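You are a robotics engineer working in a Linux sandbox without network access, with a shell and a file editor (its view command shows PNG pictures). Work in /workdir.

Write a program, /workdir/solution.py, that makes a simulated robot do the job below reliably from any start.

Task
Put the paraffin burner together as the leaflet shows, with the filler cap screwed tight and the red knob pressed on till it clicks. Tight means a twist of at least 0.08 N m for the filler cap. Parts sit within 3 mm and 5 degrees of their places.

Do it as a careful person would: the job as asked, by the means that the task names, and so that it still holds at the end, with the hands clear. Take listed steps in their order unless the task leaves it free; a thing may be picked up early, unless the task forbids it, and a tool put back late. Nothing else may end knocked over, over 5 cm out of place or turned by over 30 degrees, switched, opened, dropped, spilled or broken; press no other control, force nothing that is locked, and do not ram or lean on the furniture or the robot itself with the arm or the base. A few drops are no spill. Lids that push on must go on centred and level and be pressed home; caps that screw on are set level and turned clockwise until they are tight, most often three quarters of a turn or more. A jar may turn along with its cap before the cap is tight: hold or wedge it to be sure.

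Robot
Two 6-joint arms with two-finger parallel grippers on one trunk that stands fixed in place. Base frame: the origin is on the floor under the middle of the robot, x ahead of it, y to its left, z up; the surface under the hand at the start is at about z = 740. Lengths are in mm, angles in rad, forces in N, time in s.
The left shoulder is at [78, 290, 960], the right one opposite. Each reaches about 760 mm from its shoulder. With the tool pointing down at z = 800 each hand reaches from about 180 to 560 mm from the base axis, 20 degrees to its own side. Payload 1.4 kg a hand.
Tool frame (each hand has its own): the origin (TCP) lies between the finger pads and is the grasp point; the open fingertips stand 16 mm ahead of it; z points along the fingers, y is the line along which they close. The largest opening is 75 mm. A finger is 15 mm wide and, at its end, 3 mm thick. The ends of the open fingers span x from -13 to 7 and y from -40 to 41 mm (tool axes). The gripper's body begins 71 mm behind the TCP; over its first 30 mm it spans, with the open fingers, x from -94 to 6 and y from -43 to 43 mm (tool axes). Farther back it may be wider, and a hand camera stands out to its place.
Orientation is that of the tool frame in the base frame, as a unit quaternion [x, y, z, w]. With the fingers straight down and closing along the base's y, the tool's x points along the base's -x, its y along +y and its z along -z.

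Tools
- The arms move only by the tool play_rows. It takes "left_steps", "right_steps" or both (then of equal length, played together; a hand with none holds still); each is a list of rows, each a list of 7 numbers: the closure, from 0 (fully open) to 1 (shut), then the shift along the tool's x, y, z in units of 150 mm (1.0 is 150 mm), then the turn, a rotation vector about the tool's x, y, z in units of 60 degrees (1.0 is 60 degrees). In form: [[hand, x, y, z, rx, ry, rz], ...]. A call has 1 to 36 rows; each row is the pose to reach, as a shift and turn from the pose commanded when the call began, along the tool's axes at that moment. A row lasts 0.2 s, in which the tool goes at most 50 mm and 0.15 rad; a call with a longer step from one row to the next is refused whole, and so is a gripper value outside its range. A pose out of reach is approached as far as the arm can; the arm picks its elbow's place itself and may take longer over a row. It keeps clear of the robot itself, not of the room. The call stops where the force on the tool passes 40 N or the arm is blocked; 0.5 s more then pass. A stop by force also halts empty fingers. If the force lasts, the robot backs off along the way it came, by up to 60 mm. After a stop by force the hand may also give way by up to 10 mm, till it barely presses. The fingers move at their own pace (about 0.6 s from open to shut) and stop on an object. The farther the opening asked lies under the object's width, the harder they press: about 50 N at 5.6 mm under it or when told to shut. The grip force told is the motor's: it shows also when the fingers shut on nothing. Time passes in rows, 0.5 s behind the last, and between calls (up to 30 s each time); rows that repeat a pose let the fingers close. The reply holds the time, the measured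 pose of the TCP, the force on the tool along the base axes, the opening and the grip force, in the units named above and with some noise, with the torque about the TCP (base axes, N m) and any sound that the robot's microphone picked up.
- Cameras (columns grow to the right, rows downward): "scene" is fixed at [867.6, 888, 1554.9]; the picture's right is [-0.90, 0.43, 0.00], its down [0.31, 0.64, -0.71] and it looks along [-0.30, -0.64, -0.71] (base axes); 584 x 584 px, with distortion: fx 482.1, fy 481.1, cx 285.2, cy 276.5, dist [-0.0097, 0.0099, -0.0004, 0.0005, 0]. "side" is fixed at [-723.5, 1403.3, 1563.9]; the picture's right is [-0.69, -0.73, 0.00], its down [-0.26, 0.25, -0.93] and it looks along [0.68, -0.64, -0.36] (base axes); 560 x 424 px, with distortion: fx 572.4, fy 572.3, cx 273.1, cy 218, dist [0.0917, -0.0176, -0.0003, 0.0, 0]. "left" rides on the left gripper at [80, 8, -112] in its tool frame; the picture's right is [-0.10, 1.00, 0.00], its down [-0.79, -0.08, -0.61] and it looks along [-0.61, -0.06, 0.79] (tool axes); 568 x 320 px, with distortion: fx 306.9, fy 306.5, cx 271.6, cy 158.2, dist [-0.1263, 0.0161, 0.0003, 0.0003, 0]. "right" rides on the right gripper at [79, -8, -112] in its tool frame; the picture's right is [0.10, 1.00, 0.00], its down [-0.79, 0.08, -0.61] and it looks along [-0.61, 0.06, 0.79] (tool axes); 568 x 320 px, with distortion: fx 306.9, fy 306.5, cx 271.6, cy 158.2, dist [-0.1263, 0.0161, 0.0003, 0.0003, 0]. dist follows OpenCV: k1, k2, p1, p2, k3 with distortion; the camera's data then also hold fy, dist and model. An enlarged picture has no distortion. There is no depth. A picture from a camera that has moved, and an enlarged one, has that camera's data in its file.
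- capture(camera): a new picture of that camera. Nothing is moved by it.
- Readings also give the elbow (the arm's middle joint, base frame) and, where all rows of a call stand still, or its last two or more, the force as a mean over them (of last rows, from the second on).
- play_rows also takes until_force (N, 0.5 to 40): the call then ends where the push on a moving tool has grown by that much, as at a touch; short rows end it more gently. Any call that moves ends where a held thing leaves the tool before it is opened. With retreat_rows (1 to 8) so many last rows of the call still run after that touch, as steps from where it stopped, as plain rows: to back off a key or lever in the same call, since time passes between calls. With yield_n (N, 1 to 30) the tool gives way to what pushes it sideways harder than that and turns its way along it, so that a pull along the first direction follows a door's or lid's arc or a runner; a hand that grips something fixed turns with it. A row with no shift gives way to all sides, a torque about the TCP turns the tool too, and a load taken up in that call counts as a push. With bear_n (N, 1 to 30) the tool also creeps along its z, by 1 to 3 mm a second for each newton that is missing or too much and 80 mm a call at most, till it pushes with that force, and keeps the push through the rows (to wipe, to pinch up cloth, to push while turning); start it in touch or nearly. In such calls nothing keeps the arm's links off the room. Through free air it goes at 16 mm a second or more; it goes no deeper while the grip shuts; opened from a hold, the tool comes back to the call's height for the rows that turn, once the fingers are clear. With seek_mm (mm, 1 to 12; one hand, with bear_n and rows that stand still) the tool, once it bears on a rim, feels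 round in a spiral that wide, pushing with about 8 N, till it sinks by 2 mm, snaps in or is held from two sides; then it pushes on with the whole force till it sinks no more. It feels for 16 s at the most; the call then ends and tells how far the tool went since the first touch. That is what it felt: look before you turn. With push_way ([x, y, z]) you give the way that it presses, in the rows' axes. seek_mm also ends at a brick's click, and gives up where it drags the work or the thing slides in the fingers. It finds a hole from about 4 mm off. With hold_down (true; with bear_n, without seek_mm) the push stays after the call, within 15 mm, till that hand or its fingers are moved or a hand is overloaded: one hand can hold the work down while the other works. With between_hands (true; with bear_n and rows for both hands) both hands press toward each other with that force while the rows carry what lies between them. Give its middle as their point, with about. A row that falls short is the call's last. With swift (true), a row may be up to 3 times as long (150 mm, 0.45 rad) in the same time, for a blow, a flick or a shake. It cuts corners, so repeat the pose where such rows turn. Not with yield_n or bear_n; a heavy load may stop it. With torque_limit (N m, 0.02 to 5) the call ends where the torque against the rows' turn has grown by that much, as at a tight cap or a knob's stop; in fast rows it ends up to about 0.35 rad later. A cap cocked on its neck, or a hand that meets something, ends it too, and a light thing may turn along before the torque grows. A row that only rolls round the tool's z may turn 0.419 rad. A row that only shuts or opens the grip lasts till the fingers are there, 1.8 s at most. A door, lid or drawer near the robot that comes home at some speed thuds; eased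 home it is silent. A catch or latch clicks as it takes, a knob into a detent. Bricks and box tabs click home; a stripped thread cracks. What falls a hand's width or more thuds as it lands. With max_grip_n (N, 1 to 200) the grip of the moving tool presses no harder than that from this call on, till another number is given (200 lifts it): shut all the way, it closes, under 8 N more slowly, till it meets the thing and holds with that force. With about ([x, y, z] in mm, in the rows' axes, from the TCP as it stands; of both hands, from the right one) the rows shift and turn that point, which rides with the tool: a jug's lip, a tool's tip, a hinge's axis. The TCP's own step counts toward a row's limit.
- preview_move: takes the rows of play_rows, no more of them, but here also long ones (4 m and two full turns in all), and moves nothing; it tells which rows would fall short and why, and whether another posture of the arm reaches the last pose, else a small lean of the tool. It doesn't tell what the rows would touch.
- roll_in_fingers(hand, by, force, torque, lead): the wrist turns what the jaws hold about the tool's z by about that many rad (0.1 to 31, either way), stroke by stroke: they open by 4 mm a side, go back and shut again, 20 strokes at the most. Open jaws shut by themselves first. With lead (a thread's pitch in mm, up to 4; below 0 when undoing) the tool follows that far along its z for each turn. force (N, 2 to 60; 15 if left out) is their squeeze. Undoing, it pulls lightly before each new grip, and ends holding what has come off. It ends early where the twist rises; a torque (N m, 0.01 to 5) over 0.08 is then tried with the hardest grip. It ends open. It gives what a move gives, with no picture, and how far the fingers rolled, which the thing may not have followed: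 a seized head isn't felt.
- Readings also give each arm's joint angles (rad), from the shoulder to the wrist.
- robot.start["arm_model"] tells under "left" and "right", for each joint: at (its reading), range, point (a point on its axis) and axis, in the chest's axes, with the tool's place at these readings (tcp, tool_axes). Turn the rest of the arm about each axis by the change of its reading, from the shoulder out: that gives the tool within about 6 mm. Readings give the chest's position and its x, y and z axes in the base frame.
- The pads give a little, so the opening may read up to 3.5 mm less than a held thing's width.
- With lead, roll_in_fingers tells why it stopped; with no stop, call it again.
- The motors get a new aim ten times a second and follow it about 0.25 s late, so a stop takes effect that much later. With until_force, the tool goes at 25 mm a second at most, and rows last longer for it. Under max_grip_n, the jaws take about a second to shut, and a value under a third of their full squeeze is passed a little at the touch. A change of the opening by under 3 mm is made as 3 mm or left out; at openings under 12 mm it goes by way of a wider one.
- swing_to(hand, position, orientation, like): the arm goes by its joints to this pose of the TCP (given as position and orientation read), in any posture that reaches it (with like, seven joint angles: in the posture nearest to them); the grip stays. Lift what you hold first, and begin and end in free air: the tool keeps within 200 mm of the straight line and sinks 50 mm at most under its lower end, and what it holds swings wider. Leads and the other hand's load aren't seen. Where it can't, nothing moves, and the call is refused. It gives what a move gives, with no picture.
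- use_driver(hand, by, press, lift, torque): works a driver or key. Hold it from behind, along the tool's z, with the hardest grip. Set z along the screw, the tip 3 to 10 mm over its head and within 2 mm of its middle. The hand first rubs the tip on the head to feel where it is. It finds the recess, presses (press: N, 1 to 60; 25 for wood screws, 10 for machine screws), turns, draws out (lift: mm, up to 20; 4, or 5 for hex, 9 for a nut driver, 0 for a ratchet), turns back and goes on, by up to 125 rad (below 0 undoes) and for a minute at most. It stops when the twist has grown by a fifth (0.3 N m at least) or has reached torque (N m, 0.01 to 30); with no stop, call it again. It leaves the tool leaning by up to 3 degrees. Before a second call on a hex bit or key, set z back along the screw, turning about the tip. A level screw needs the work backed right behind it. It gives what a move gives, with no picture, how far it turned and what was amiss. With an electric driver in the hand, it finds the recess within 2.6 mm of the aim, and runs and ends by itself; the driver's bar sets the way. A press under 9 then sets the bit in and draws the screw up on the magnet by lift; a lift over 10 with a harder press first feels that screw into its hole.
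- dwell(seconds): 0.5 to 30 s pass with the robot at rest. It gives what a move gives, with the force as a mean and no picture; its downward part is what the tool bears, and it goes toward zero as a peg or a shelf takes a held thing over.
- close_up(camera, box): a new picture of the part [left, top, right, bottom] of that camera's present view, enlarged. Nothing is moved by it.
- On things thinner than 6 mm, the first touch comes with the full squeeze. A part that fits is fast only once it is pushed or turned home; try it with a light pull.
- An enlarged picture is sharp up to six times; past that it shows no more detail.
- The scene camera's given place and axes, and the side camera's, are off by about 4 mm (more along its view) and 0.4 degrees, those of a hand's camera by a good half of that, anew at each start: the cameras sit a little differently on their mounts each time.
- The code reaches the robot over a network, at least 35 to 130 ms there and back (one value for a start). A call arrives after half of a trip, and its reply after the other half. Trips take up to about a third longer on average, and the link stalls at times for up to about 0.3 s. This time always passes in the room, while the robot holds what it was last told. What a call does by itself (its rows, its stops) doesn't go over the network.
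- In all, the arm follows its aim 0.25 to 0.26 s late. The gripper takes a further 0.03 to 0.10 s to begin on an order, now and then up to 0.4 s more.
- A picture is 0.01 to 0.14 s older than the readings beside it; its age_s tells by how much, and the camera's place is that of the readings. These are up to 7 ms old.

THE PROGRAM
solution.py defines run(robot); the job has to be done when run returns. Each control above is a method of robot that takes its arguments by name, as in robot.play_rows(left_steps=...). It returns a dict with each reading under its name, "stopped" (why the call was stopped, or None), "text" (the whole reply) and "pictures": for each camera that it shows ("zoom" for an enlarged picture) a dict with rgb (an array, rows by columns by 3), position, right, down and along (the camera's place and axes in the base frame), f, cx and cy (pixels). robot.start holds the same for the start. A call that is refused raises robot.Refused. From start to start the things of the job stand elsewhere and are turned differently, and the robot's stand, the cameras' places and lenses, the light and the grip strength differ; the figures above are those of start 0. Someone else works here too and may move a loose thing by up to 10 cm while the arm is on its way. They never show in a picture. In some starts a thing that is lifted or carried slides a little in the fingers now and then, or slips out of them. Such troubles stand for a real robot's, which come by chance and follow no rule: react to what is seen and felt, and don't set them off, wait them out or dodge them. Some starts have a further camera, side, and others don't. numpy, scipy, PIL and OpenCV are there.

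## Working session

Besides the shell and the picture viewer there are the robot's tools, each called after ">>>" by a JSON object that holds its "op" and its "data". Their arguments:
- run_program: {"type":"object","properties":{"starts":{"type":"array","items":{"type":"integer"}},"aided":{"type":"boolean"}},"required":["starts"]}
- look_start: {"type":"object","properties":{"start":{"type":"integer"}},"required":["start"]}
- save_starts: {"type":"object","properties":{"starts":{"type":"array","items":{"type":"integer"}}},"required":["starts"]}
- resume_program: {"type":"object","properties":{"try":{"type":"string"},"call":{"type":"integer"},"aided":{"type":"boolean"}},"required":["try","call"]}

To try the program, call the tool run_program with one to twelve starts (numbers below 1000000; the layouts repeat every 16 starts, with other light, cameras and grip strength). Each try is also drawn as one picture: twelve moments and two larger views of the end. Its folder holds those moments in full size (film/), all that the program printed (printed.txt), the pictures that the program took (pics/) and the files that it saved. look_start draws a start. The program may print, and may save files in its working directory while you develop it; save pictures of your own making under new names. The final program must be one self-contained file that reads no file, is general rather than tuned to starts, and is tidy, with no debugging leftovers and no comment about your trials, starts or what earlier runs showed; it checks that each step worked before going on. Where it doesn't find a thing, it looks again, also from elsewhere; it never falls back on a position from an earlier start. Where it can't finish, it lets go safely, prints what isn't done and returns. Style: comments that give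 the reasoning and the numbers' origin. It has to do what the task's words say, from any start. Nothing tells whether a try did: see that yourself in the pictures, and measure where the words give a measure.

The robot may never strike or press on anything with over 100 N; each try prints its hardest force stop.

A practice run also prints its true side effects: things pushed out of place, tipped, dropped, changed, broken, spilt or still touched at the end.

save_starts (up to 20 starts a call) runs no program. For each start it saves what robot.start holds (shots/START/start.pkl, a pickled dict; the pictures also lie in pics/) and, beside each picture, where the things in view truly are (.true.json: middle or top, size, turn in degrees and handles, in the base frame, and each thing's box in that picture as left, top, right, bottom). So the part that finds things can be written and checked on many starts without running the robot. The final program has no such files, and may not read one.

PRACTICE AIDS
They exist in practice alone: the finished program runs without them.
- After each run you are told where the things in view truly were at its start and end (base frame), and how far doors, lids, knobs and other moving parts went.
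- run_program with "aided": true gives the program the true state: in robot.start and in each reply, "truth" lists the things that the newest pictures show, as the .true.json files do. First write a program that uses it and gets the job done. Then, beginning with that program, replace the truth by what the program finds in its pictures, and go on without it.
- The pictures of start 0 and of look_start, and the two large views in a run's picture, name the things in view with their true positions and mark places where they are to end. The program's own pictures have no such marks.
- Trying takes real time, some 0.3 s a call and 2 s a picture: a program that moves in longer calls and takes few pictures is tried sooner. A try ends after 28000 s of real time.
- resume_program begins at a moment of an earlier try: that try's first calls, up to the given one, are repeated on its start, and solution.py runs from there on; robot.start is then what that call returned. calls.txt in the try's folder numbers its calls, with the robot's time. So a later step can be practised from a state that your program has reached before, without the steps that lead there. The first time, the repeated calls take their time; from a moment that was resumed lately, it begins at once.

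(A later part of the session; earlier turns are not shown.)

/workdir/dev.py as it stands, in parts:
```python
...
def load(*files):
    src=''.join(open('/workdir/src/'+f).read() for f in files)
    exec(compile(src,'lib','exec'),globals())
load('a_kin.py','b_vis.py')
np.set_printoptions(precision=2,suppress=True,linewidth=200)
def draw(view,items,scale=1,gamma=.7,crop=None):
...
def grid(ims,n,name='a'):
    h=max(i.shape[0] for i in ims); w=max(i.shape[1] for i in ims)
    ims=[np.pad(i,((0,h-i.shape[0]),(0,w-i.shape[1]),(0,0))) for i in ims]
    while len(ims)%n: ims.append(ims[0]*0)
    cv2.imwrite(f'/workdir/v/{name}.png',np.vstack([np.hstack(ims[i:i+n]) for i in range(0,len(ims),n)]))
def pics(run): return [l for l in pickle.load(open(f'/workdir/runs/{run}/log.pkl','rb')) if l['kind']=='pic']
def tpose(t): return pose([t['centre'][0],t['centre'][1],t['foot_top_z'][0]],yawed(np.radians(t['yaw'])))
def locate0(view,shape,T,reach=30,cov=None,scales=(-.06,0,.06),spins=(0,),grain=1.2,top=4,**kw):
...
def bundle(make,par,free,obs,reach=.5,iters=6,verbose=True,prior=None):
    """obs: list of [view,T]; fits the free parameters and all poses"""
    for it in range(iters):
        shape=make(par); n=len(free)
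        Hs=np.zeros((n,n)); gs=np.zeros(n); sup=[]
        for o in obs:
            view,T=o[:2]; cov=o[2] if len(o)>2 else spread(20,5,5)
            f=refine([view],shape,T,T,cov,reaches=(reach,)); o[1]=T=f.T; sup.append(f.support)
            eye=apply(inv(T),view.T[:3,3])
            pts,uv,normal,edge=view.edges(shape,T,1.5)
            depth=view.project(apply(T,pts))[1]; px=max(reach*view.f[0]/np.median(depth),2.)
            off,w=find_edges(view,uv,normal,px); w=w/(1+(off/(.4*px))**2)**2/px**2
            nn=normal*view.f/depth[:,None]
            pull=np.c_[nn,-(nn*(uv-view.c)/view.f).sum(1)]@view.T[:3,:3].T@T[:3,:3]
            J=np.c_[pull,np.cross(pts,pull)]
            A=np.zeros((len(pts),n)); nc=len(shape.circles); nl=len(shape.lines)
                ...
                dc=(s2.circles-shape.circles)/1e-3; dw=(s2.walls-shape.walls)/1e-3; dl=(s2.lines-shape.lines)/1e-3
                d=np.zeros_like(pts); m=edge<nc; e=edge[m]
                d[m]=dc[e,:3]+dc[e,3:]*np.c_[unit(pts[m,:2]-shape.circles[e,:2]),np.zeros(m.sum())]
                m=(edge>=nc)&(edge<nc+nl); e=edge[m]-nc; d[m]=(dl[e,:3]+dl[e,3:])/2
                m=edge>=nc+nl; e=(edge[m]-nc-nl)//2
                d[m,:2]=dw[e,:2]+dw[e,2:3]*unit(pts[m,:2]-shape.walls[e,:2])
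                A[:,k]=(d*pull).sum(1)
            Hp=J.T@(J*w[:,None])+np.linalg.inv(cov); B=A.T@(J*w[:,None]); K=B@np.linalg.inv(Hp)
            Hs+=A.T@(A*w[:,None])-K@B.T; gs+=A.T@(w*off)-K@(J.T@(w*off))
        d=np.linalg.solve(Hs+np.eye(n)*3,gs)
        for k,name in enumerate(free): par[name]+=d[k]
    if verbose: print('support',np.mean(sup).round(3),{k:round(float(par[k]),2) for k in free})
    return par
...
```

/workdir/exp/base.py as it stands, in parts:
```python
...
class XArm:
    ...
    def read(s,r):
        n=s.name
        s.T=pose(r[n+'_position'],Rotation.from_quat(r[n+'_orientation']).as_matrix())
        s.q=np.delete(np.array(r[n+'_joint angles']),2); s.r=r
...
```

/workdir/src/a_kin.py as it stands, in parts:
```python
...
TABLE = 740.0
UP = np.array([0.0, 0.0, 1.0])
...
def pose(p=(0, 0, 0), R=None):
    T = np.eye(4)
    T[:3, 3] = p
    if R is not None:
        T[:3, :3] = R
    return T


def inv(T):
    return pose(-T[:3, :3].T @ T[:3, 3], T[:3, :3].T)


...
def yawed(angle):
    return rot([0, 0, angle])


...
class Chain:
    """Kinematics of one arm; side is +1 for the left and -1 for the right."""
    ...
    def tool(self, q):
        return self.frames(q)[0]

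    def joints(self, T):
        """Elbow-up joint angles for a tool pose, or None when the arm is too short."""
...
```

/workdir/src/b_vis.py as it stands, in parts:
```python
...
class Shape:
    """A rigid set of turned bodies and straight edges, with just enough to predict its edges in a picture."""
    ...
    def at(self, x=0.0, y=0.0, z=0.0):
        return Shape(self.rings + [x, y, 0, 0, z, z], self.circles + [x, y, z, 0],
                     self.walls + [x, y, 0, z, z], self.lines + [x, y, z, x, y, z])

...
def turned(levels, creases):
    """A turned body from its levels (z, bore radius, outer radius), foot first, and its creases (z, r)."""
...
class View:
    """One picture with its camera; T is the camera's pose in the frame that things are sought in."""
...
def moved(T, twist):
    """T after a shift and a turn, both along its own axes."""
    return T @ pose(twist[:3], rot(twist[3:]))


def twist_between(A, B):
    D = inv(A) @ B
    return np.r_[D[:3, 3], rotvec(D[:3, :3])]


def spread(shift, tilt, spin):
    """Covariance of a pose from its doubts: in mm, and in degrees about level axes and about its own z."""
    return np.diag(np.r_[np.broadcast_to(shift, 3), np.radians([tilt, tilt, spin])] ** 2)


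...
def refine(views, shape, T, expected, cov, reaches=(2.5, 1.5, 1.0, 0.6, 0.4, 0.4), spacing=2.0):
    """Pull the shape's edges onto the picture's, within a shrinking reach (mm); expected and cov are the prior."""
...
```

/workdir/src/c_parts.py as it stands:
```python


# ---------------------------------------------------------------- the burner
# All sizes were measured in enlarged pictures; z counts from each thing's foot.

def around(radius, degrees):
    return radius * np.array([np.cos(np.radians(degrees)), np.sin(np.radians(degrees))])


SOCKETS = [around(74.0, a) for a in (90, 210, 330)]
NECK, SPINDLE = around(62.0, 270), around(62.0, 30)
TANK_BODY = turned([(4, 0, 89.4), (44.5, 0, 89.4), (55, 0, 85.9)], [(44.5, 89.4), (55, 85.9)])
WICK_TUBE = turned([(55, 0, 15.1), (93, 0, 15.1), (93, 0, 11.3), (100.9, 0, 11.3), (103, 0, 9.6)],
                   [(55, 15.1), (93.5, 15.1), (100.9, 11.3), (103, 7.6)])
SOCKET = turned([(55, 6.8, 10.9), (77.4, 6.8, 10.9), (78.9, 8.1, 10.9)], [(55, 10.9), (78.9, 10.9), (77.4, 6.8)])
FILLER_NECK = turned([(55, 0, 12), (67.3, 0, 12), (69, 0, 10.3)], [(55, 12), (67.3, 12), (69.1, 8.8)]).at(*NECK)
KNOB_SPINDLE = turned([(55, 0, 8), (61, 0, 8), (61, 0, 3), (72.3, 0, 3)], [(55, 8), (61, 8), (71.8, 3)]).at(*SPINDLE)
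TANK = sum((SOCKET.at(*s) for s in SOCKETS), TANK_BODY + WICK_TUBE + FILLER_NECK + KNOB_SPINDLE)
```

>>> {"op": "run_program", "data": {"starts": [2,13], "aided": true}}

```text
start 2: the program ran to its end; ended at 145 s after 126 calls; force stops 0; side effects: none; picture: runs/006_start2/film.png
truly, at the start (base frame, mm): paraffin burner tank middle [503.0, 260.0, 791.0], turned -82.0 degrees; burner wick middle [517.0, -58.0, 762.0], turned 91.0 degrees; burner collar middle [280.0, -25.0, 758.0], turned 19.0 degrees; narrow flame tube middle [621.0, -186.0, 773.0], turned -85.0 degrees; wide flame tube middle [317.0, 357.0, 780.0], turned -165.0 degrees; burner jacket middle [269.0, 243.0, 780.0], turned -6.0 degrees; flame spreader middle [335.0, 139.0, 754.0], turned -174.0 degrees; burner leg middle [454.0, -82.0, 819.0], turned -90.0 degrees; burner leg middle [454.0, -132.0, 819.0], turned -90.0 degrees; burner leg middle [455.0, -182.0, 819.0], turned -90.0 degrees; pot stand middle [405.0, 540.0, 753.0], turned 174.0 degrees; filler cap middle [521.0, 52.0, 749.0], turned -94.0 degrees; wick knob middle [341.0, 234.0, 749.0], turned -79.0 degrees; leg holder middle [454.0, -132.0, 756.0], turned -90.0 degrees
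truly, at the end (base frame, mm): paraffin burner tank middle [503.0, 260.0, 791.0], turned -82.0 degrees; burner wick middle [517.0, -58.0, 762.0], turned 91.0 degrees; burner collar middle [280.0, -25.0, 758.0], turned 19.0 degrees; narrow flame tube middle [621.0, -186.0, 773.0], turned -85.0 degrees; wide flame tube middle [317.0, 357.0, 780.0], turned -165.0 degrees; burner jacket middle [269.0, 243.0, 780.0], turned -6.0 degrees; flame spreader middle [335.0, 139.0, 754.0], turned -174.0 degrees; burner leg middle [454.0, -82.0, 819.0], turned -90.0 degrees; burner leg middle [454.0, -132.0, 819.0], turned -90.0 degrees; burner leg middle [455.0, -182.0, 819.0], turned -90.0 degrees; pot stand middle [405.0, 540.0, 753.0], turned 174.0 degrees; filler cap middle [521.0, 52.0, 749.0], turned -94.0 degrees; wick knob middle [341.0, 234.0, 749.0], turned -79.0 degrees; leg holder middle [454.0, -132.0, 756.0], turned -90.0 degrees; burner leaflet middle [782.0, 305.0, 873.0], turned -100.0 degrees

start 13: the program ran to its end; ended at 143 s after 122 calls; force stops 0; side effects: none; picture: runs/006_start13/film.png
truly, at the start (base frame, mm): paraffin burner tank middle [534.0, 136.0, 791.0], turned -102.0 degrees; burner wick middle [581.0, -83.0, 762.0], turned 3.0 degrees; burner collar middle [385.0, -38.0, 758.0], turned -124.0 degrees; narrow flame tube middle [363.0, -340.0, 773.0], turned -48.0 degrees; wide flame tube middle [358.0, 197.0, 780.0], turned -36.0 degrees; burner jacket middle [253.0, -167.0, 780.0], turned -174.0 degrees; flame spreader middle [644.0, -294.0, 754.0], turned 102.0 degrees; burner leg middle [467.0, -155.0, 819.0], turned -83.0 degrees; burner leg middle [473.0, -205.0, 819.0], turned -83.0 degrees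; burner leg middle [479.0, -254.0, 819.0], turned -83.0 degrees; pot stand middle [631.0, 411.0, 753.0], turned 91.0 degrees; filler cap middle [346.0, 275.0, 749.0], turned -165.0 degrees; wick knob middle [462.0, 395.0, 749.0], turned -117.0 degrees; leg holder middle [473.0, -205.0, 756.0], turned -83.0 degrees
truly, at the end (base frame, mm): paraffin burner tank middle [534.0, 136.0, 791.0], turned -102.0 degrees; burner wick middle [581.0, -83.0, 762.0], turned 3.0 degrees; burner collar middle [385.0, -38.0, 758.0], turned -124.0 degrees; narrow flame tube middle [363.0, -340.0, 773.0], turned -48.0 degrees; wide flame tube middle [358.0, 197.0, 780.0], turned -36.0 degrees; burner jacket middle [253.0, -167.0, 780.0], turned -174.0 degrees; flame spreader middle [644.0, -294.0, 754.0], turned 102.0 degrees; burner leg middle [467.0, -155.0, 819.0], turned -83.0 degrees; burner leg middle [473.0, -205.0, 819.0], turned -83.0 degrees; burner leg middle [479.0, -254.0, 819.0], turned -83.0 degrees; pot stand middle [631.0, 411.0, 753.0], turned 91.0 degrees; filler cap middle [346.0, 275.0, 749.0], turned -165.0 degrees; wick knob middle [462.0, 395.0, 749.0], turned -117.0 degrees; leg holder middle [473.0, -205.0, 756.0], turned -83.0 degrees; burner leaflet middle [790.0, 37.0, 873.0], turned -100.0 degrees
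```

```bash
cd /workdir; cat > /tmp/t.py <<'E'
exec(open('/workdir/dev.py').read())
P=pics('006_start2')
g=lambda l:(255*(l['pic']['rgb'][:,:,::-1]/255.)**.7).astype(np.uint8)
seen={}
for l in P:
    if isinstance(l['tag'],dict) and 'tank' not in l['tag']['name']: seen.setdefault(l['tag']['name'],[]).append(l)
grid([cv2.resize(g(v[0]),(426,240),interpolation=cv2.INTER_AREA) for v in seen.values()],4)
G=[l for l in P if l['tag'] in('grip','own')]
grid([cv2.resize(g(l),(568,568) if l['cam']=='scene' else (568,430) if l['cam']=='side' else (568,320)) for l in [G[0],G[4],G[8],G[2],G[6],G[10]]],3,'b')
E
python3 /tmp/t.py
```

```text
(no output)
```

View /workdir/v/a.png

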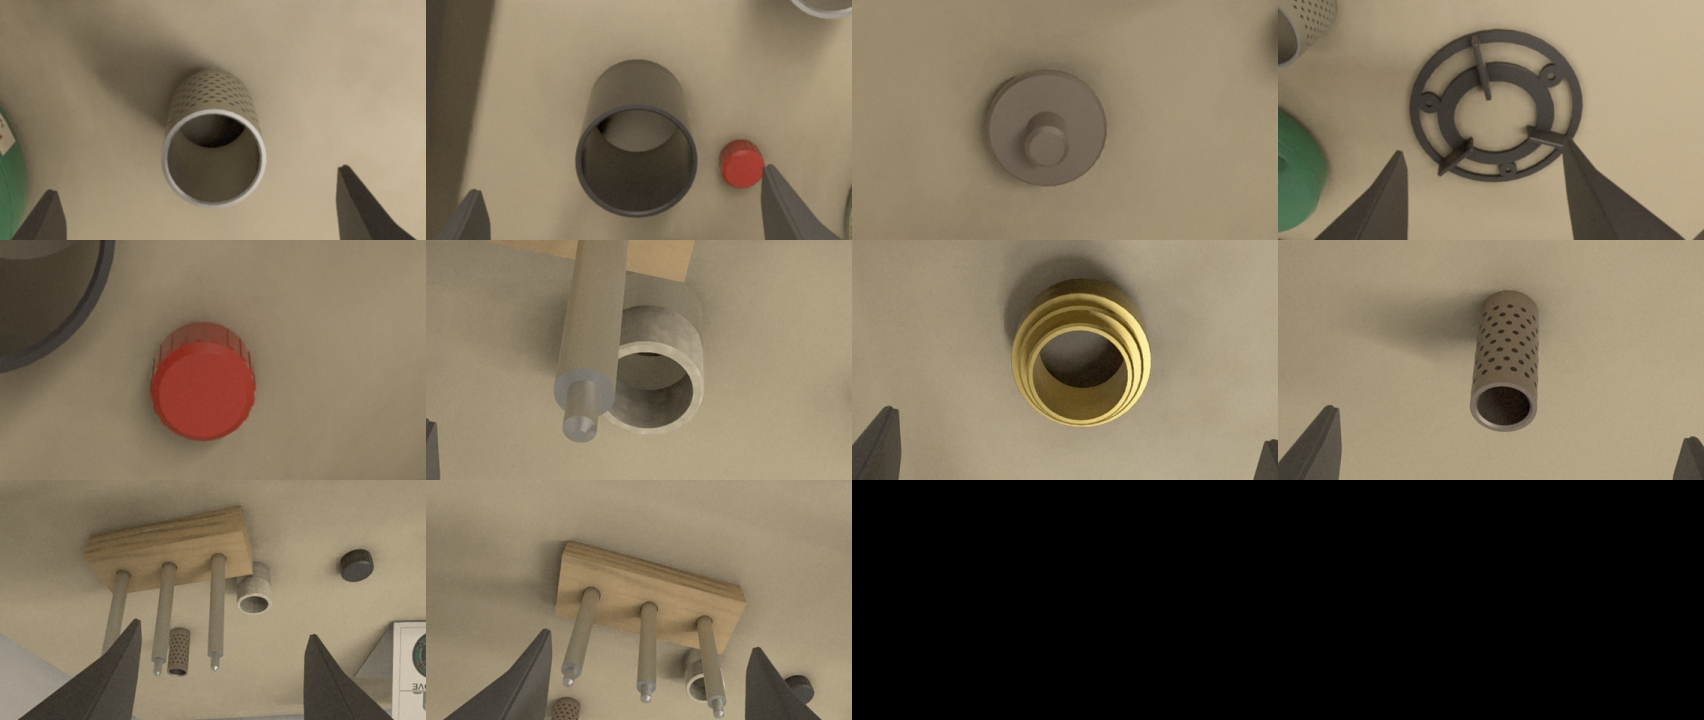

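View /workdir/v/b.png

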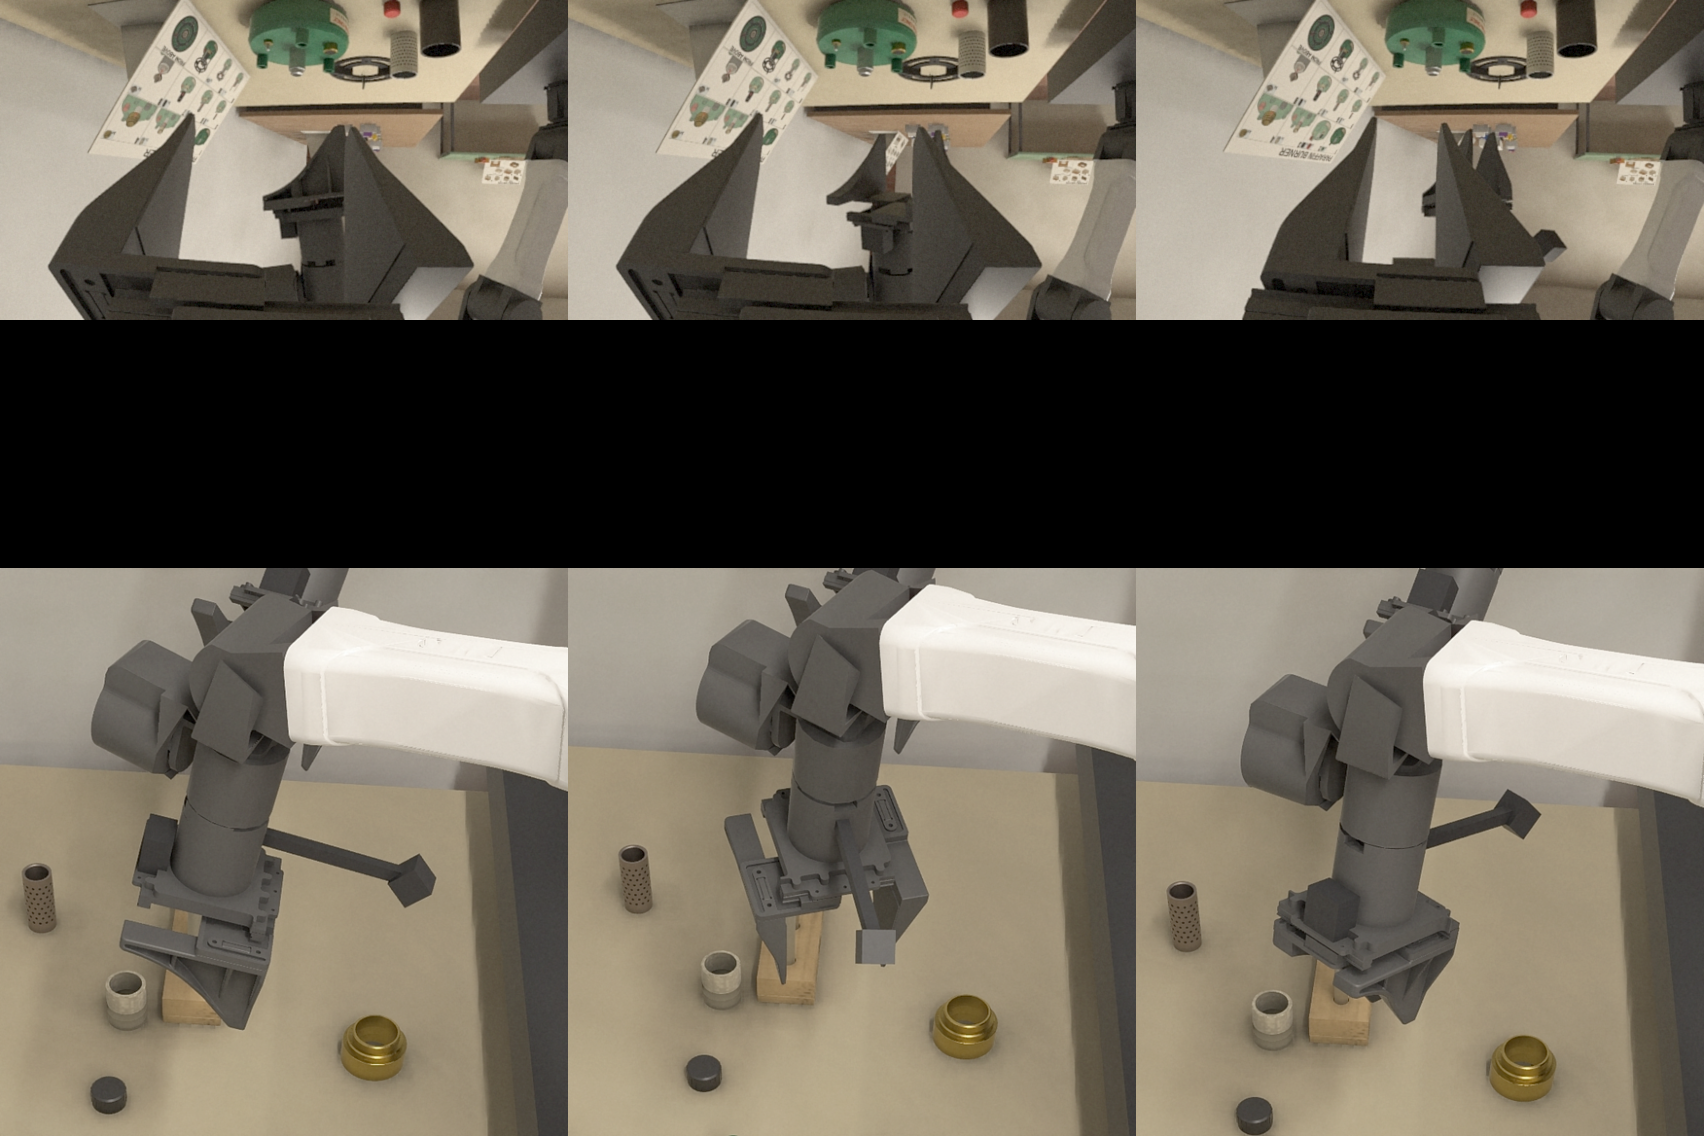

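```bash
cd /workdir; cat > src/d_cal.py <<'E'


# ---------------------------------------------------------------- calibration

class Calibration:
    """Kalman filter on what the readings don't know, fed with sightings of the tank from one hand.

    State: six joint offsets, the camera's seat on the hand (six), the tank's x, y and turn, the table's height.
    """
    PLAY = np.radians([0.15, 0.1, 0.1, 0.1, 0.12, 0.12])   # the gears' play, new at every pose
    TANK_DOUBT = np.array([60.0, 60.0, 0.3]) ** 2

    def __init__(self, chain, mount):
        self.chain, self.given_mount = chain, mount
        self.x = np.r_[np.zeros(15), TABLE]
        # The task's figures: 2 to 6 degrees at the hand (mostly the wrist's), 2 mm and 0.25 degrees at the camera.
        self.P = np.diag(np.r_[np.radians([1, 1, 1, 2.5, 2.5, 2.5]) ** 2, [4.0] * 3, np.radians([0.25] * 3) ** 2,
                               self.TANK_DOUBT, 3.0 ** 2])
        self.sightings = 0

    @property
    def offsets(self):
        return self.x[:6]

    @property
    def mount(self):
        return moved(self.given_mount, self.x[6:12])

    @property
    def table(self):
        return self.x[15]

    def tank(self, x=None):
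        x = self.x if x is None else x
        return pose([x[12], x[13], x[15]], yawed(x[14]))

    def forget_tank(self, T):
        self.x[12:15] = T[0, 3], T[1, 3], np.arctan2(T[1, 0], T[0, 0])
        self.P[12:15], self.P[:, 12:15] = 0, 0
        self.P[12:15, 12:15] = np.diag(self.TANK_DOUBT)

    def update(self, q, seen, cov):
        """Take in the tank's pose in the camera's frame, seen at the joint readings q."""
        def camera(x):
            return self.chain.tool(q + x[:6]) @ moved(self.given_mount, x[6:12])

        def miss(x):
            return twist_between(seen, inv(camera(x)) @ self.tank(x))
        for fresh in (self.sightings == 0, True):
            if fresh:
                self.forget_tank(camera(self.x) @ seen)
            x = self.x
            for _ in range(3):
                r = miss(x)
                H = np.array([(miss(x + d) - r) / 1e-5 for d in np.eye(16) * 1e-5]).T
                S = H @ self.P @ H.T + (H[:, :6] * self.PLAY ** 2) @ H[:, :6].T + cov + spread(0.4, 0.05, 0.05)
                gain, surprise = self.P @ H.T @ np.linalg.inv(S), H @ (x - self.x) - r
                x = self.x + gain @ surprise
            # Six degrees of freedom: over 25 means that the tank was moved, or else that the sighting is wrong.
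            if surprise @ np.linalg.solve(S, surprise) < 25:
                self.x, self.P = x, self.P - gain @ S @ gain.T
                self.sightings += 1
                return True
        return False
E
sed -i "s/load('a_kin.py','b_vis.py')/load('a_kin.py','b_vis.py','c_parts.py','d_cal.py')/" dev.py
cat > /tmp/t.py <<'E'
exec(open('/workdir/dev.py').read())
OBS={}
for s in (2,13):
    P=pics(f'006_start{s}'); st=pickle.load(open(f'shots/{s}/start.pkl','rb'))
    for arm,side in (('left',1),('right',-1)):
        ch=Chain(side); M0=inv(pose(st[arm+'_position'],Rotation.from_quat(st[arm+'_orientation']).as_matrix()))@View(st['pictures'][arm]).T
        cal=Calibration(ch,M0)
        for l in P:
            if l['arm']==arm and isinstance(l['tag'],dict) and 'tank' in l['tag']['name']:
                v=View(l['pic']); q=ch.joints(v.T@inv(M0))
                f=locate0(v,TANK,tpose(l['tag']),50,spins=np.radians([-4,0,4]))
                ok=cal.update(q,inv(v.T)@f.T,f.cov)
                print(s,arm,'%.2f'%f.support,ok,np.degrees(cal.offsets),cal.x[6:9],cal.x[12:14],'%.1f'%cal.table,np.sqrt(np.diag(f.cov))*[1,1,1,57,57,57])
        print(np.sqrt(np.diag(cal.P))*([57]*6+[1]*3+[57]*3+[1,1,57,1]))
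        for l in P:
            if l['arm']==arm and isinstance(l['tag'],dict) and 'tank' not in l['tag']['name']:
                v=View(l['pic']); q=ch.joints(v.T@inv(M0)); C=ch.tool(q+cal.offsets)@cal.mount
                T=tpose(l['tag']); T[:3,3]+=[0,0,cal.table-740]
                a=np.arctan2(*(cal.x[12:14]-ch.base[:2])[::-1])-np.arctan2(*(np.array([t for t in l['r']['truth']+P[0]['r']['truth'] if 'tank' in t['name']][0]['centre'][:2])-ch.base[:2])[::-1])
                T=pose(ch.base)@pose(R=yawed(a))@pose(-ch.base)@T
                OBS.setdefault(l['tag']['name'],[]).append((l['pic'],C,T,(s,arm)))
        pickle.dump(cal.x,open(f'/tmp/cal{s}{arm}.pkl','wb'))
pickle.dump(OBS,open('/tmp/OBS.pkl','wb'))
print({k:len(v) for k,v in OBS.items()})
E
python3 /tmp/t.py
```

```text
2 left 0.49 True [ 0.01  0.07  0.08  0.74  0.52 -0.01] [ 0.    0.03 -0.02] [504.63 262.11] 739.9 [0.39 0.4  0.49 0.19 0.2  0.12]
2 left 0.45 True [-0.   -0.17  0.2   0.88  0.32 -1.3 ] [ 0.2  -1.2  -0.54] [501.8  261.13] 740.9 [0.6  0.41 0.41 0.17 0.18 0.15]
2 left 0.49 True [-0.02 -0.34  0.33  0.83  0.38 -1.22] [-0.25 -1.07 -0.57] [500.9  260.89] 741.3 [0.3  0.34 0.39 0.21 0.21 0.12]
2 left 0.44 True [-0.05  0.05  0.13  0.81  0.42 -1.85] [ 0.68 -1.29 -2.08] [501.43 262.58] 740.7 [0.27 0.65 0.41 0.18 0.18 0.16]
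2 left 0.47 True [-0.05  0.13  0.07  0.82  0.48 -1.86] [ 0.81 -1.56 -2.5 ] [501.38 263.24] 740.6 [0.29 0.53 0.39 0.17 0.18 0.15]
2 left 0.44 True [-0.05  0.15  0.05  0.81  0.48 -1.89] [ 0.87 -1.63 -2.54] [501.41 263.27] 740.6 [0.5  0.36 0.42 0.19 0.19 0.14]
[0.98 0.3  0.54 0.48 0.15 0.49 1.11 1.24 1.14 0.13 0.19 0.22 1.8  7.67 1.07 2.43]
2 right 0.53 True [-0.01  0.02  0.02 -0.67 -0.38  0.24] [ 0.   -0.11  0.03] [490.42 273.31] 740.3 [0.7  0.66 0.44 0.14 0.15 0.16]
2 right 0.54 True [ 0.18  0.02  0.21 -1.04  1.29  2.57] [-0.16  0.29  0.14] [507.25 262.85] 740.1 [0.64 0.47 0.53 0.15 0.16 0.15]
2 right 0.51 True [ 0.27 -0.22  0.3  -0.9   1.58  3.14] [-0.79 -0.1   0.22] [509.76 259.85] 740.6 [0.78 0.27 0.39 0.14 0.15 0.17]
2 right 0.54 True [ 0.31 -0.22  0.3  -0.89  1.55  3.12] [-0.74 -0.1   0.28] [509.06 260.3 ] 740.6 [0.7  0.56 0.48 0.14 0.15 0.15]
2 right 0.49 True [ 0.33 -0.22  0.25 -0.85  1.54  3.13] [-0.79 -0.17  0.2 ] [508.78 260.35] 740.7 [0.87 0.32 0.39 0.13 0.15 0.17]
2 right 0.52 True [ 0.37 -0.22  0.2  -0.77  1.54  3.08] [-0.83 -0.25  0.2 ] [508.07 260.57] 740.9 [0.72 0.43 0.36 0.14 0.15 0.16]
[0.93 0.43 0.54 0.42 0.25 0.49 1.77 1.64 1.71 0.18 0.21 0.24 9.95 7.72 1.06 2.34]
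13 left 0.55 True [-0.02  0.24  0.14 -0.74 -1.37 -0.01] [-0.01 -0.22  0.09] [542.18 138.12] 740.5 [0.49 0.4  0.35 0.15 0.16 0.14]
13 left 0.53 True [-0.08 -0.07  0.46  0.63 -1.94 -3.21] [-0.66  0.16  0.97] [530.09 132.48] 740.8 [0.23 0.58 0.36 0.17 0.16 0.14]
13 left 0.56 True [-0.06  0.02  0.55  0.52 -1.84 -3.2 ] [-0.95  0.63  1.35] [530.26 131.76] 740.7 [0.28 0.45 0.35 0.16 0.17 0.13]
13 left 0.53 True [-0.03 -0.03  0.52  0.56 -1.8  -3.1 ] [-1.23  0.53  1.48] [530.16 131.59] 740.8 [0.4  0.34 0.35 0.17 0.17 0.12]
13 left 0.53 True [-0.04 -0.1   0.66  0.52 -1.77 -3.09] [-1.33  0.55  1.51] [529.84 131.81] 740.9 [0.22 0.54 0.39 0.17 0.17 0.13]
13 left 0.54 True [-0.05 -0.09  0.61  0.57 -1.77 -3.14] [-1.34  0.46  1.46] [529.75 131.93] 741.0 [0.25 0.5  0.33 0.16 0.17 0.14]
[0.97 0.4  0.63 0.55 0.14 0.57 1.24 1.58 1.22 0.12 0.2  0.23 3.55 8.16 1.12 2.5 ]
13 right 0.52 True [-0.01  0.2   0.11 -0.63 -0.34  0.44] [ 0.   -0.18  0.06] [530.1  147.44] 740.4 [0.42 0.57 0.34 0.14 0.16 0.16]
13 right 0.55 True [ 0.03 -0.07  0.44 -0.12  0.44  1.97] [-0.49  0.25  0.88] [533.28 138.12] 740.4 [0.73 0.32 0.5  0.15 0.16 0.15]
13 right 0.50 True [ 0.04 -0.26  0.48  0.06  0.61  2.15] [-0.67  0.06  1.41] [534.01 136.25] 740.7 [0.9  0.3  0.37 0.13 0.15 0.18]
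13 right 0.53 True [ 0.02 -0.34  0.51  0.07  0.61  2.2 ] [-0.65 -0.03  1.45] [534.02 136.07] 740.9 [0.66 0.5  0.49 0.15 0.16 0.15]
13 right 0.51 True [ 0.01 -0.35  0.51  0.07  0.63  2.22] [-0.59  0.08  1.58] [534.28 135.95] 740.8 [0.79 0.32 0.41 0.14 0.16 0.17]
13 right 0.51 True [ 0.01 -0.34  0.5   0.07  0.64  2.18] [-0.68  0.12  1.69] [534.42 136.02] 740.7 [0.91 0.33 0.43 0.14 0.15 0.17]
[0.97 0.43 0.6  0.45 0.19 0.45 1.57 1.62 1.65 0.14 0.2  0.23 8.05 8.42 1.07 2.32]
{'wide flame tube': 8, 'burner jacket': 8, 'flame spreader': 4, 'pot stand': 8, 'wick knob': 8, 'burner wick': 6, 'burner collar': 8, 'narrow flame tube': 8, 'burner leg': 12, 'leg holder': 4, 'filler cap': 4}
```

```bash
cd /workdir; cat > /tmp/pm.py <<'E'
exec(open('/workdir/dev.py').read())
def G(p): return type('P',(),p)
def wick(p):
    g=G(p); return turned([(0,g.b,g.r0),(g.zb,g.b,g.r0),(g.zb,g.b,g.r),(g.h,g.b,g.r)],[(0,g.r0),(g.zb,g.r),(g.h,g.r),(g.h,g.b)])
def tube(p):
    g=G(p); return turned([(0,g.b,g.r),(g.hc,g.b,g.r),(g.h,g.b,g.r-.01)],[(0,g.r),(g.hc,g.r),(g.h,g.b)])
def collar(p):
    g=G(p); return turned([(0,g.b,g.r),(g.z1,g.b,g.r),(g.z1,g.b,g.r2),(g.z2,g.b,g.r2),(g.z2c,g.b,g.r2c),(g.z2c,g.b,g.r3),(g.z3,g.b,g.r3),(g.h,g.b,g.r3c)],[(0,g.r),(g.z1,g.r),(g.z1,g.r2),(g.z2,g.r2),(g.z2c,g.r3),(g.z3,g.r3),(g.h,g.b)])
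def spreader(p):
    g=G(p); return turned([(0,0,g.r0),(g.z0,0,g.r1),(g.z1,0,g.r1),(g.z1,0,g.r),(g.z2,0,g.r),(g.z3,0,g.r-1),(g.z3,0,g.k),(g.z4,0,g.k),(g.h,0,g.k-1)],[(g.z1,g.r),(g.z2,g.r),(g.z3,g.k),(g.z4,g.k)])
def cap(p):
    g=G(p); return turned([(0,0,g.r),(g.z1,0,g.r),(g.h,0,g.t)],[(0,g.r),(g.z1,g.r),(g.h,g.t)])
def leg(p):
    g=G(p); return turned([(22,0,g.r),(g.z1,0,g.r),(g.z1,0,g.p),(g.z2,0,g.p),(g.h,0,g.t)],[(g.z1,g.r),(g.z1,g.p),(g.h,g.t)])
def stand(p):
    g=G(p); s=turned([(0,g.a1,g.a2),(g.h,g.a1,g.a2)],[(0,g.a1),(0,g.a2),(g.h,g.a1),(g.h,g.a2)])+turned([(0,g.b1,g.b2),(g.hb,g.b1,g.b2)],[(0,g.b1),(0,g.b2),(g.hb,g.b1),(g.hb,g.b2)])
    for a in (90,210,330):
        s+=turned([(0,g.e1,g.e2),(g.he,g.e1,g.e2)],[(g.he,g.e1),(g.he,g.e2)]).at(*around(g.R,a))
        u,w=np.r_[around(1,a+60),0],np.r_[around(g.w,a+150),0]
        s+=Shape(lines=[np.r_[u*g.f1+k*w+UP*g.hf,u*g.f2+k*w+UP*g.hf] for k in (1,-1)]+[np.r_[u*f+UP*g.h,u*f+UP*g.hf] for f in (g.f1,g.f2)])
    return s
M={'burner wick':(wick,dict(b=15.8,r0=18.8,r=19,zb=20,h=44)),
 'narrow flame tube':(tube,dict(b=12,r=15,h=66,hc=65.5)),'wide flame tube':(tube,dict(b=23,r=25.5,h=80,hc=79.5)),'burner jacket':(tube,dict(b=27.3,r=30,h=80,hc=79.5)),
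 'burner collar':(collar,dict(b=19.5,r=30,z1=20,r2=26.5,z2=26.5,z2c=28,r2c=25,r3=22.3,z3=34.5,r3c=21,h=36)),
 'flame spreader':(spreader,dict(r0=9,z0=2,r1=11.3,z1=10,r=20,z2=13,z3=14,k=7,z4=27,h=28)),
 'filler cap':(cap,dict(r=15.7,z1=16,t=14,h=18)),'wick knob':(cap,dict(r=12.7,z1=17,t=11,h=19)),
 'burner leg':(leg,dict(r=6.5,z1=127,p=3.5,z2=136.5,t=1.7,h=139)),
 'pot stand':(stand,dict(a1=84,a2=94,h=6,b1=46,b2=64,hb=6,e1=3.8,e2=11,he=8,R=74,w=2.5,f1=37,f2=94,hf=25.5))}
OBS=pickle.load(open('/tmp/OBS.pkl','rb'))
Z=pickle.load(open('runs/003_start8/z.pkl','rb'))
def getobs(name,S):
    obs=[]
    for pic,C,T,tag in OBS[name]:
        v=View(pic); v.T=C; cov=spread([10,10,.7],.2 if 'leg' not in name else 1,2)
        f=locate0(v,S,T,12,cov=cov,scales=(0,),grain=.7,spins=(0,)); obs.append([v,f.T,cov,T,f.support])
    for cam,t,z in Z:
        if t['name']==name and cam=='scene' and 'leg' not in name:
            v=View(z); cov=spread(10,.3,2); f=locate0(v,S,tpose(t),40,cov=cov,scales=(0,),grain=.7); obs.append([v,f.T,cov,f.T,f.support])
    return obs
if __name__=='__main__':
  ims=[]
  for name,(mk,par) in M.items():
    obs=getobs(name,mk(par)); print(name,np.array([o[4] for o in obs]))
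    b=max(obs[:-1],key=lambda o:o[4])
    ims+=[draw(o[0],[(mk(par),o[1])],3,crop=340) for o in (b,obs[-1])]
  grid(ims,5)
E
python3 /tmp/pm.py
```

```text
burner wick [0.23 0.32 0.34 0.22 0.33 0.35 0.38]
narrow flame tube [0.36 0.36 0.35 0.39 0.31 0.33 0.34 0.34 0.46]
wide flame tube [0.37 0.34 0.33 0.39 0.42 0.43 0.36 0.44 0.34]
burner jacket [0.5  0.53 0.45 0.48 0.47 0.46 0.49 0.56 0.48]
burner collar [0.51 0.45 0.48 0.49 0.44 0.45 0.4  0.49 0.39]
flame spreader [0.37 0.54 0.37 0.53 0.48]
filler cap [0.25 0.26 0.27 0.25 0.35]
wick knob [0.29 0.29 0.29 0.28 0.3  0.31 0.33 0.31 0.41]
burner leg [0.57 0.58 0.44 0.45 0.47 0.43 0.55 0.65 0.53 0.51 0.43 0.57]
pot stand [0.38 0.39 0.41 0.37 0.42 0.45 0.43 0.47 0.37]
```

View /workdir/v/a.png

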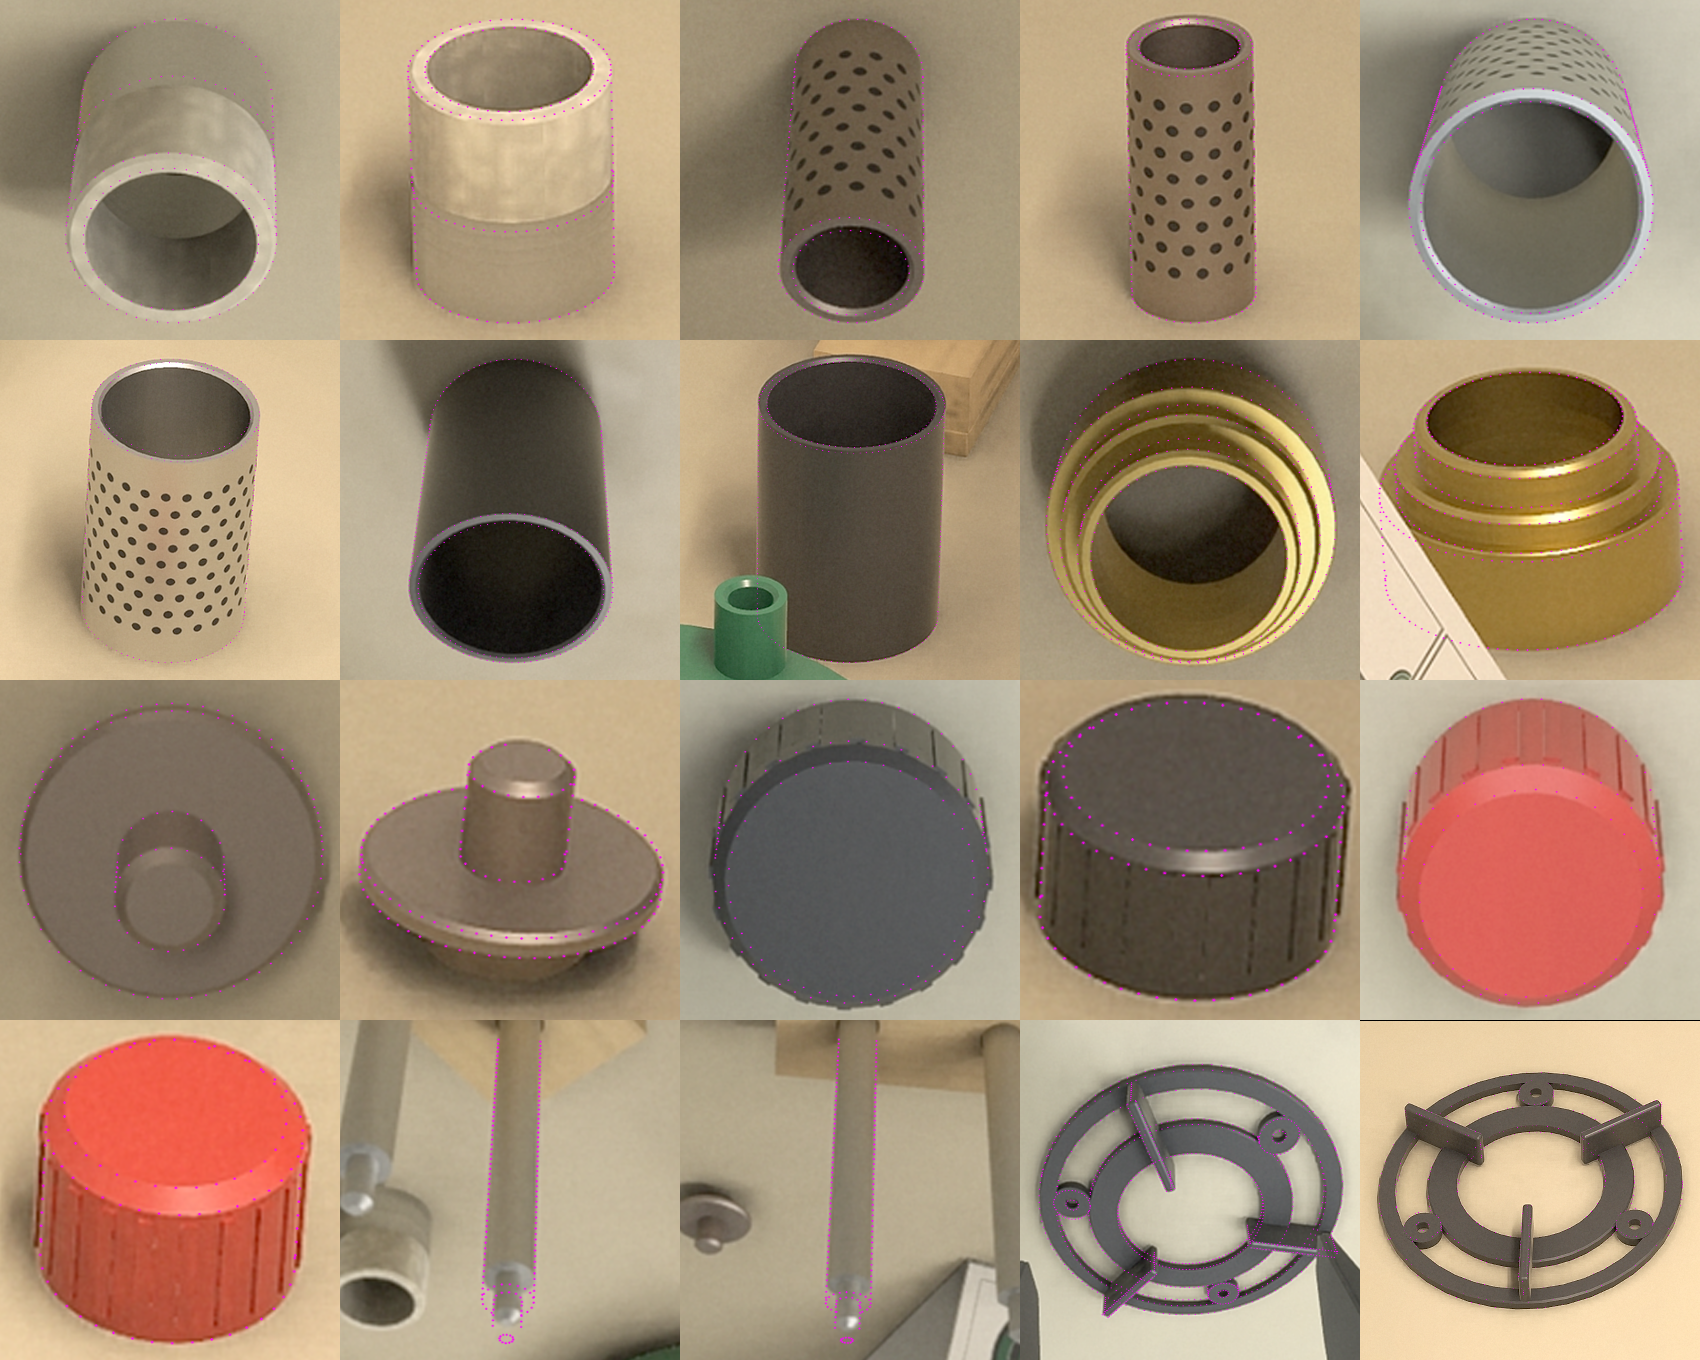

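```bash
cd /workdir; python3 - <<'E'
s=open('dev.py').read()
s=s.replace("f=refine([view],shape,T,T,cov,reaches=(reach,))","f=refine([view],shape,T,o[3] if len(o)>3 else T,cov,reaches=(reach,))")
s=s.replace("gs+=A.T@(w*off)-K@(J.T@(w*off))","gs+=A.T@(w*off)-K@(J.T@(w*off)+(np.linalg.inv(cov)@twist_between(T,o[3]) if len(o)>3 else 0))")
s=s.replace("np.eye(n)*3,gs","np.eye(n)*.5,gs")
open('dev.py','w').write(s)
E
cat > /tmp/t.py <<'E'
__name__='x'
exec(open('/tmp/pm.py').read())
M['burner wick'][1].update(zb=22,b=15.5)
M['burner leg'][1].update(r=6.3,p=3.2)
ims=[]
for name,(mk,par) in M.items():
    obs=getobs(name,mk(par)); print(name)
    if 'leg' in name:
        for o in obs: o[2]=spread([2,2,.7],1,2); o[1]=refine([o[0]],mk(par),o[3],o[3],o[2],reaches=(5,4,3,2,1.5,1)).T
    free=[k for k in par if k not in ('z0','r0x','r2c','r3c','R','hfx')]
    bundle(mk,par,free,obs,1.0,5,False); bundle(mk,par,free,obs,.5,8,False); bundle(mk,par,free,obs,.35,8)
    print('   dz',np.array([o[1][2,3]-o[3][2,3] for o in obs]), np.array([np.linalg.norm(o[1][:2,3]-o[3][:2,3]) for o in obs]))
    if name in('burner leg','pot stand'): ims+=[draw(o[0],[(mk(par),o[1])],3,crop=560) for o in obs[1:7:2]]
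grid(ims,3)
E
python3 /tmp/t.py
```

```text
burner wick
support 0.439 {'b': 15.42, 'r0': 19.03, 'r': 18.99, 'zb': 21.88, 'h': 43.75}
   dz [ 0.05 -0.27 -0.08  0.03  0.07  0.15  1.54] [3.92 3.07 2.89 3.54 1.56 1.38 2.32]
narrow flame tube
support 0.57 {'b': 12.56, 'r': 14.71, 'h': 66.06, 'hc': 65.78}
   dz [-0.14 -0.1   0.09  0.13  0.11 -0.18 -0.09 -0.02  3.76] [3.27 3.09 4.48 5.63 5.34 3.49 4.41 4.   6.91]
wide flame tube
support 0.506 {'b': 23.48, 'r': 25.46, 'h': 80.9, 'hc': 80.56}
   dz [ 0.01 -0.03  0.23  0.08 -0.11 -0.23  0.01 -0.09  3.74] [5.83 5.04 3.52 5.73 6.93 4.66 5.05 6.52 6.47]
burner jacket
support 0.607 {'b': 27.64, 'r': 29.78, 'h': 80.17, 'hc': 79.72}
   dz [ 0.15  0.36  0.09  0.01 -0.18  0.23 -0.11 -0.54 -1.5 ] [4.21 4.71 5.07 4.16 2.74 4.29 2.17 1.47 2.06]
burner collar
support 0.594 {'b': 19.5, 'r': 29.76, 'z1': 22.18, 'r2': 26.43, 'z2': 27.01, 'z2c': 28.22, 'r3': 22.14, 'z3': 35.15, 'h': 36.29}
   dz [ 0.21  0.28 -0.35 -0.3   0.51  0.02 -0.03 -0.34  0.27] [3.62 1.6  3.04 2.25 2.08 2.73 1.43 4.15 1.02]
flame spreaderTraceback (most recent call last):
  File "/tmp/t.py", line 11, in <module>
    bundle(mk,par,free,obs,1.0,5,False); bundle(mk,par,free,obs,.5,8,False); bundle(mk,par,free,obs,.35,8)
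    ~~~~~~^^^^^^^^^^^^^^^^^^^^^^^^^^^^^
  File "<string>", line 58, in bundle
ValueError: operands could not be broadcast together with shapes (3,5) (2,5) 
```

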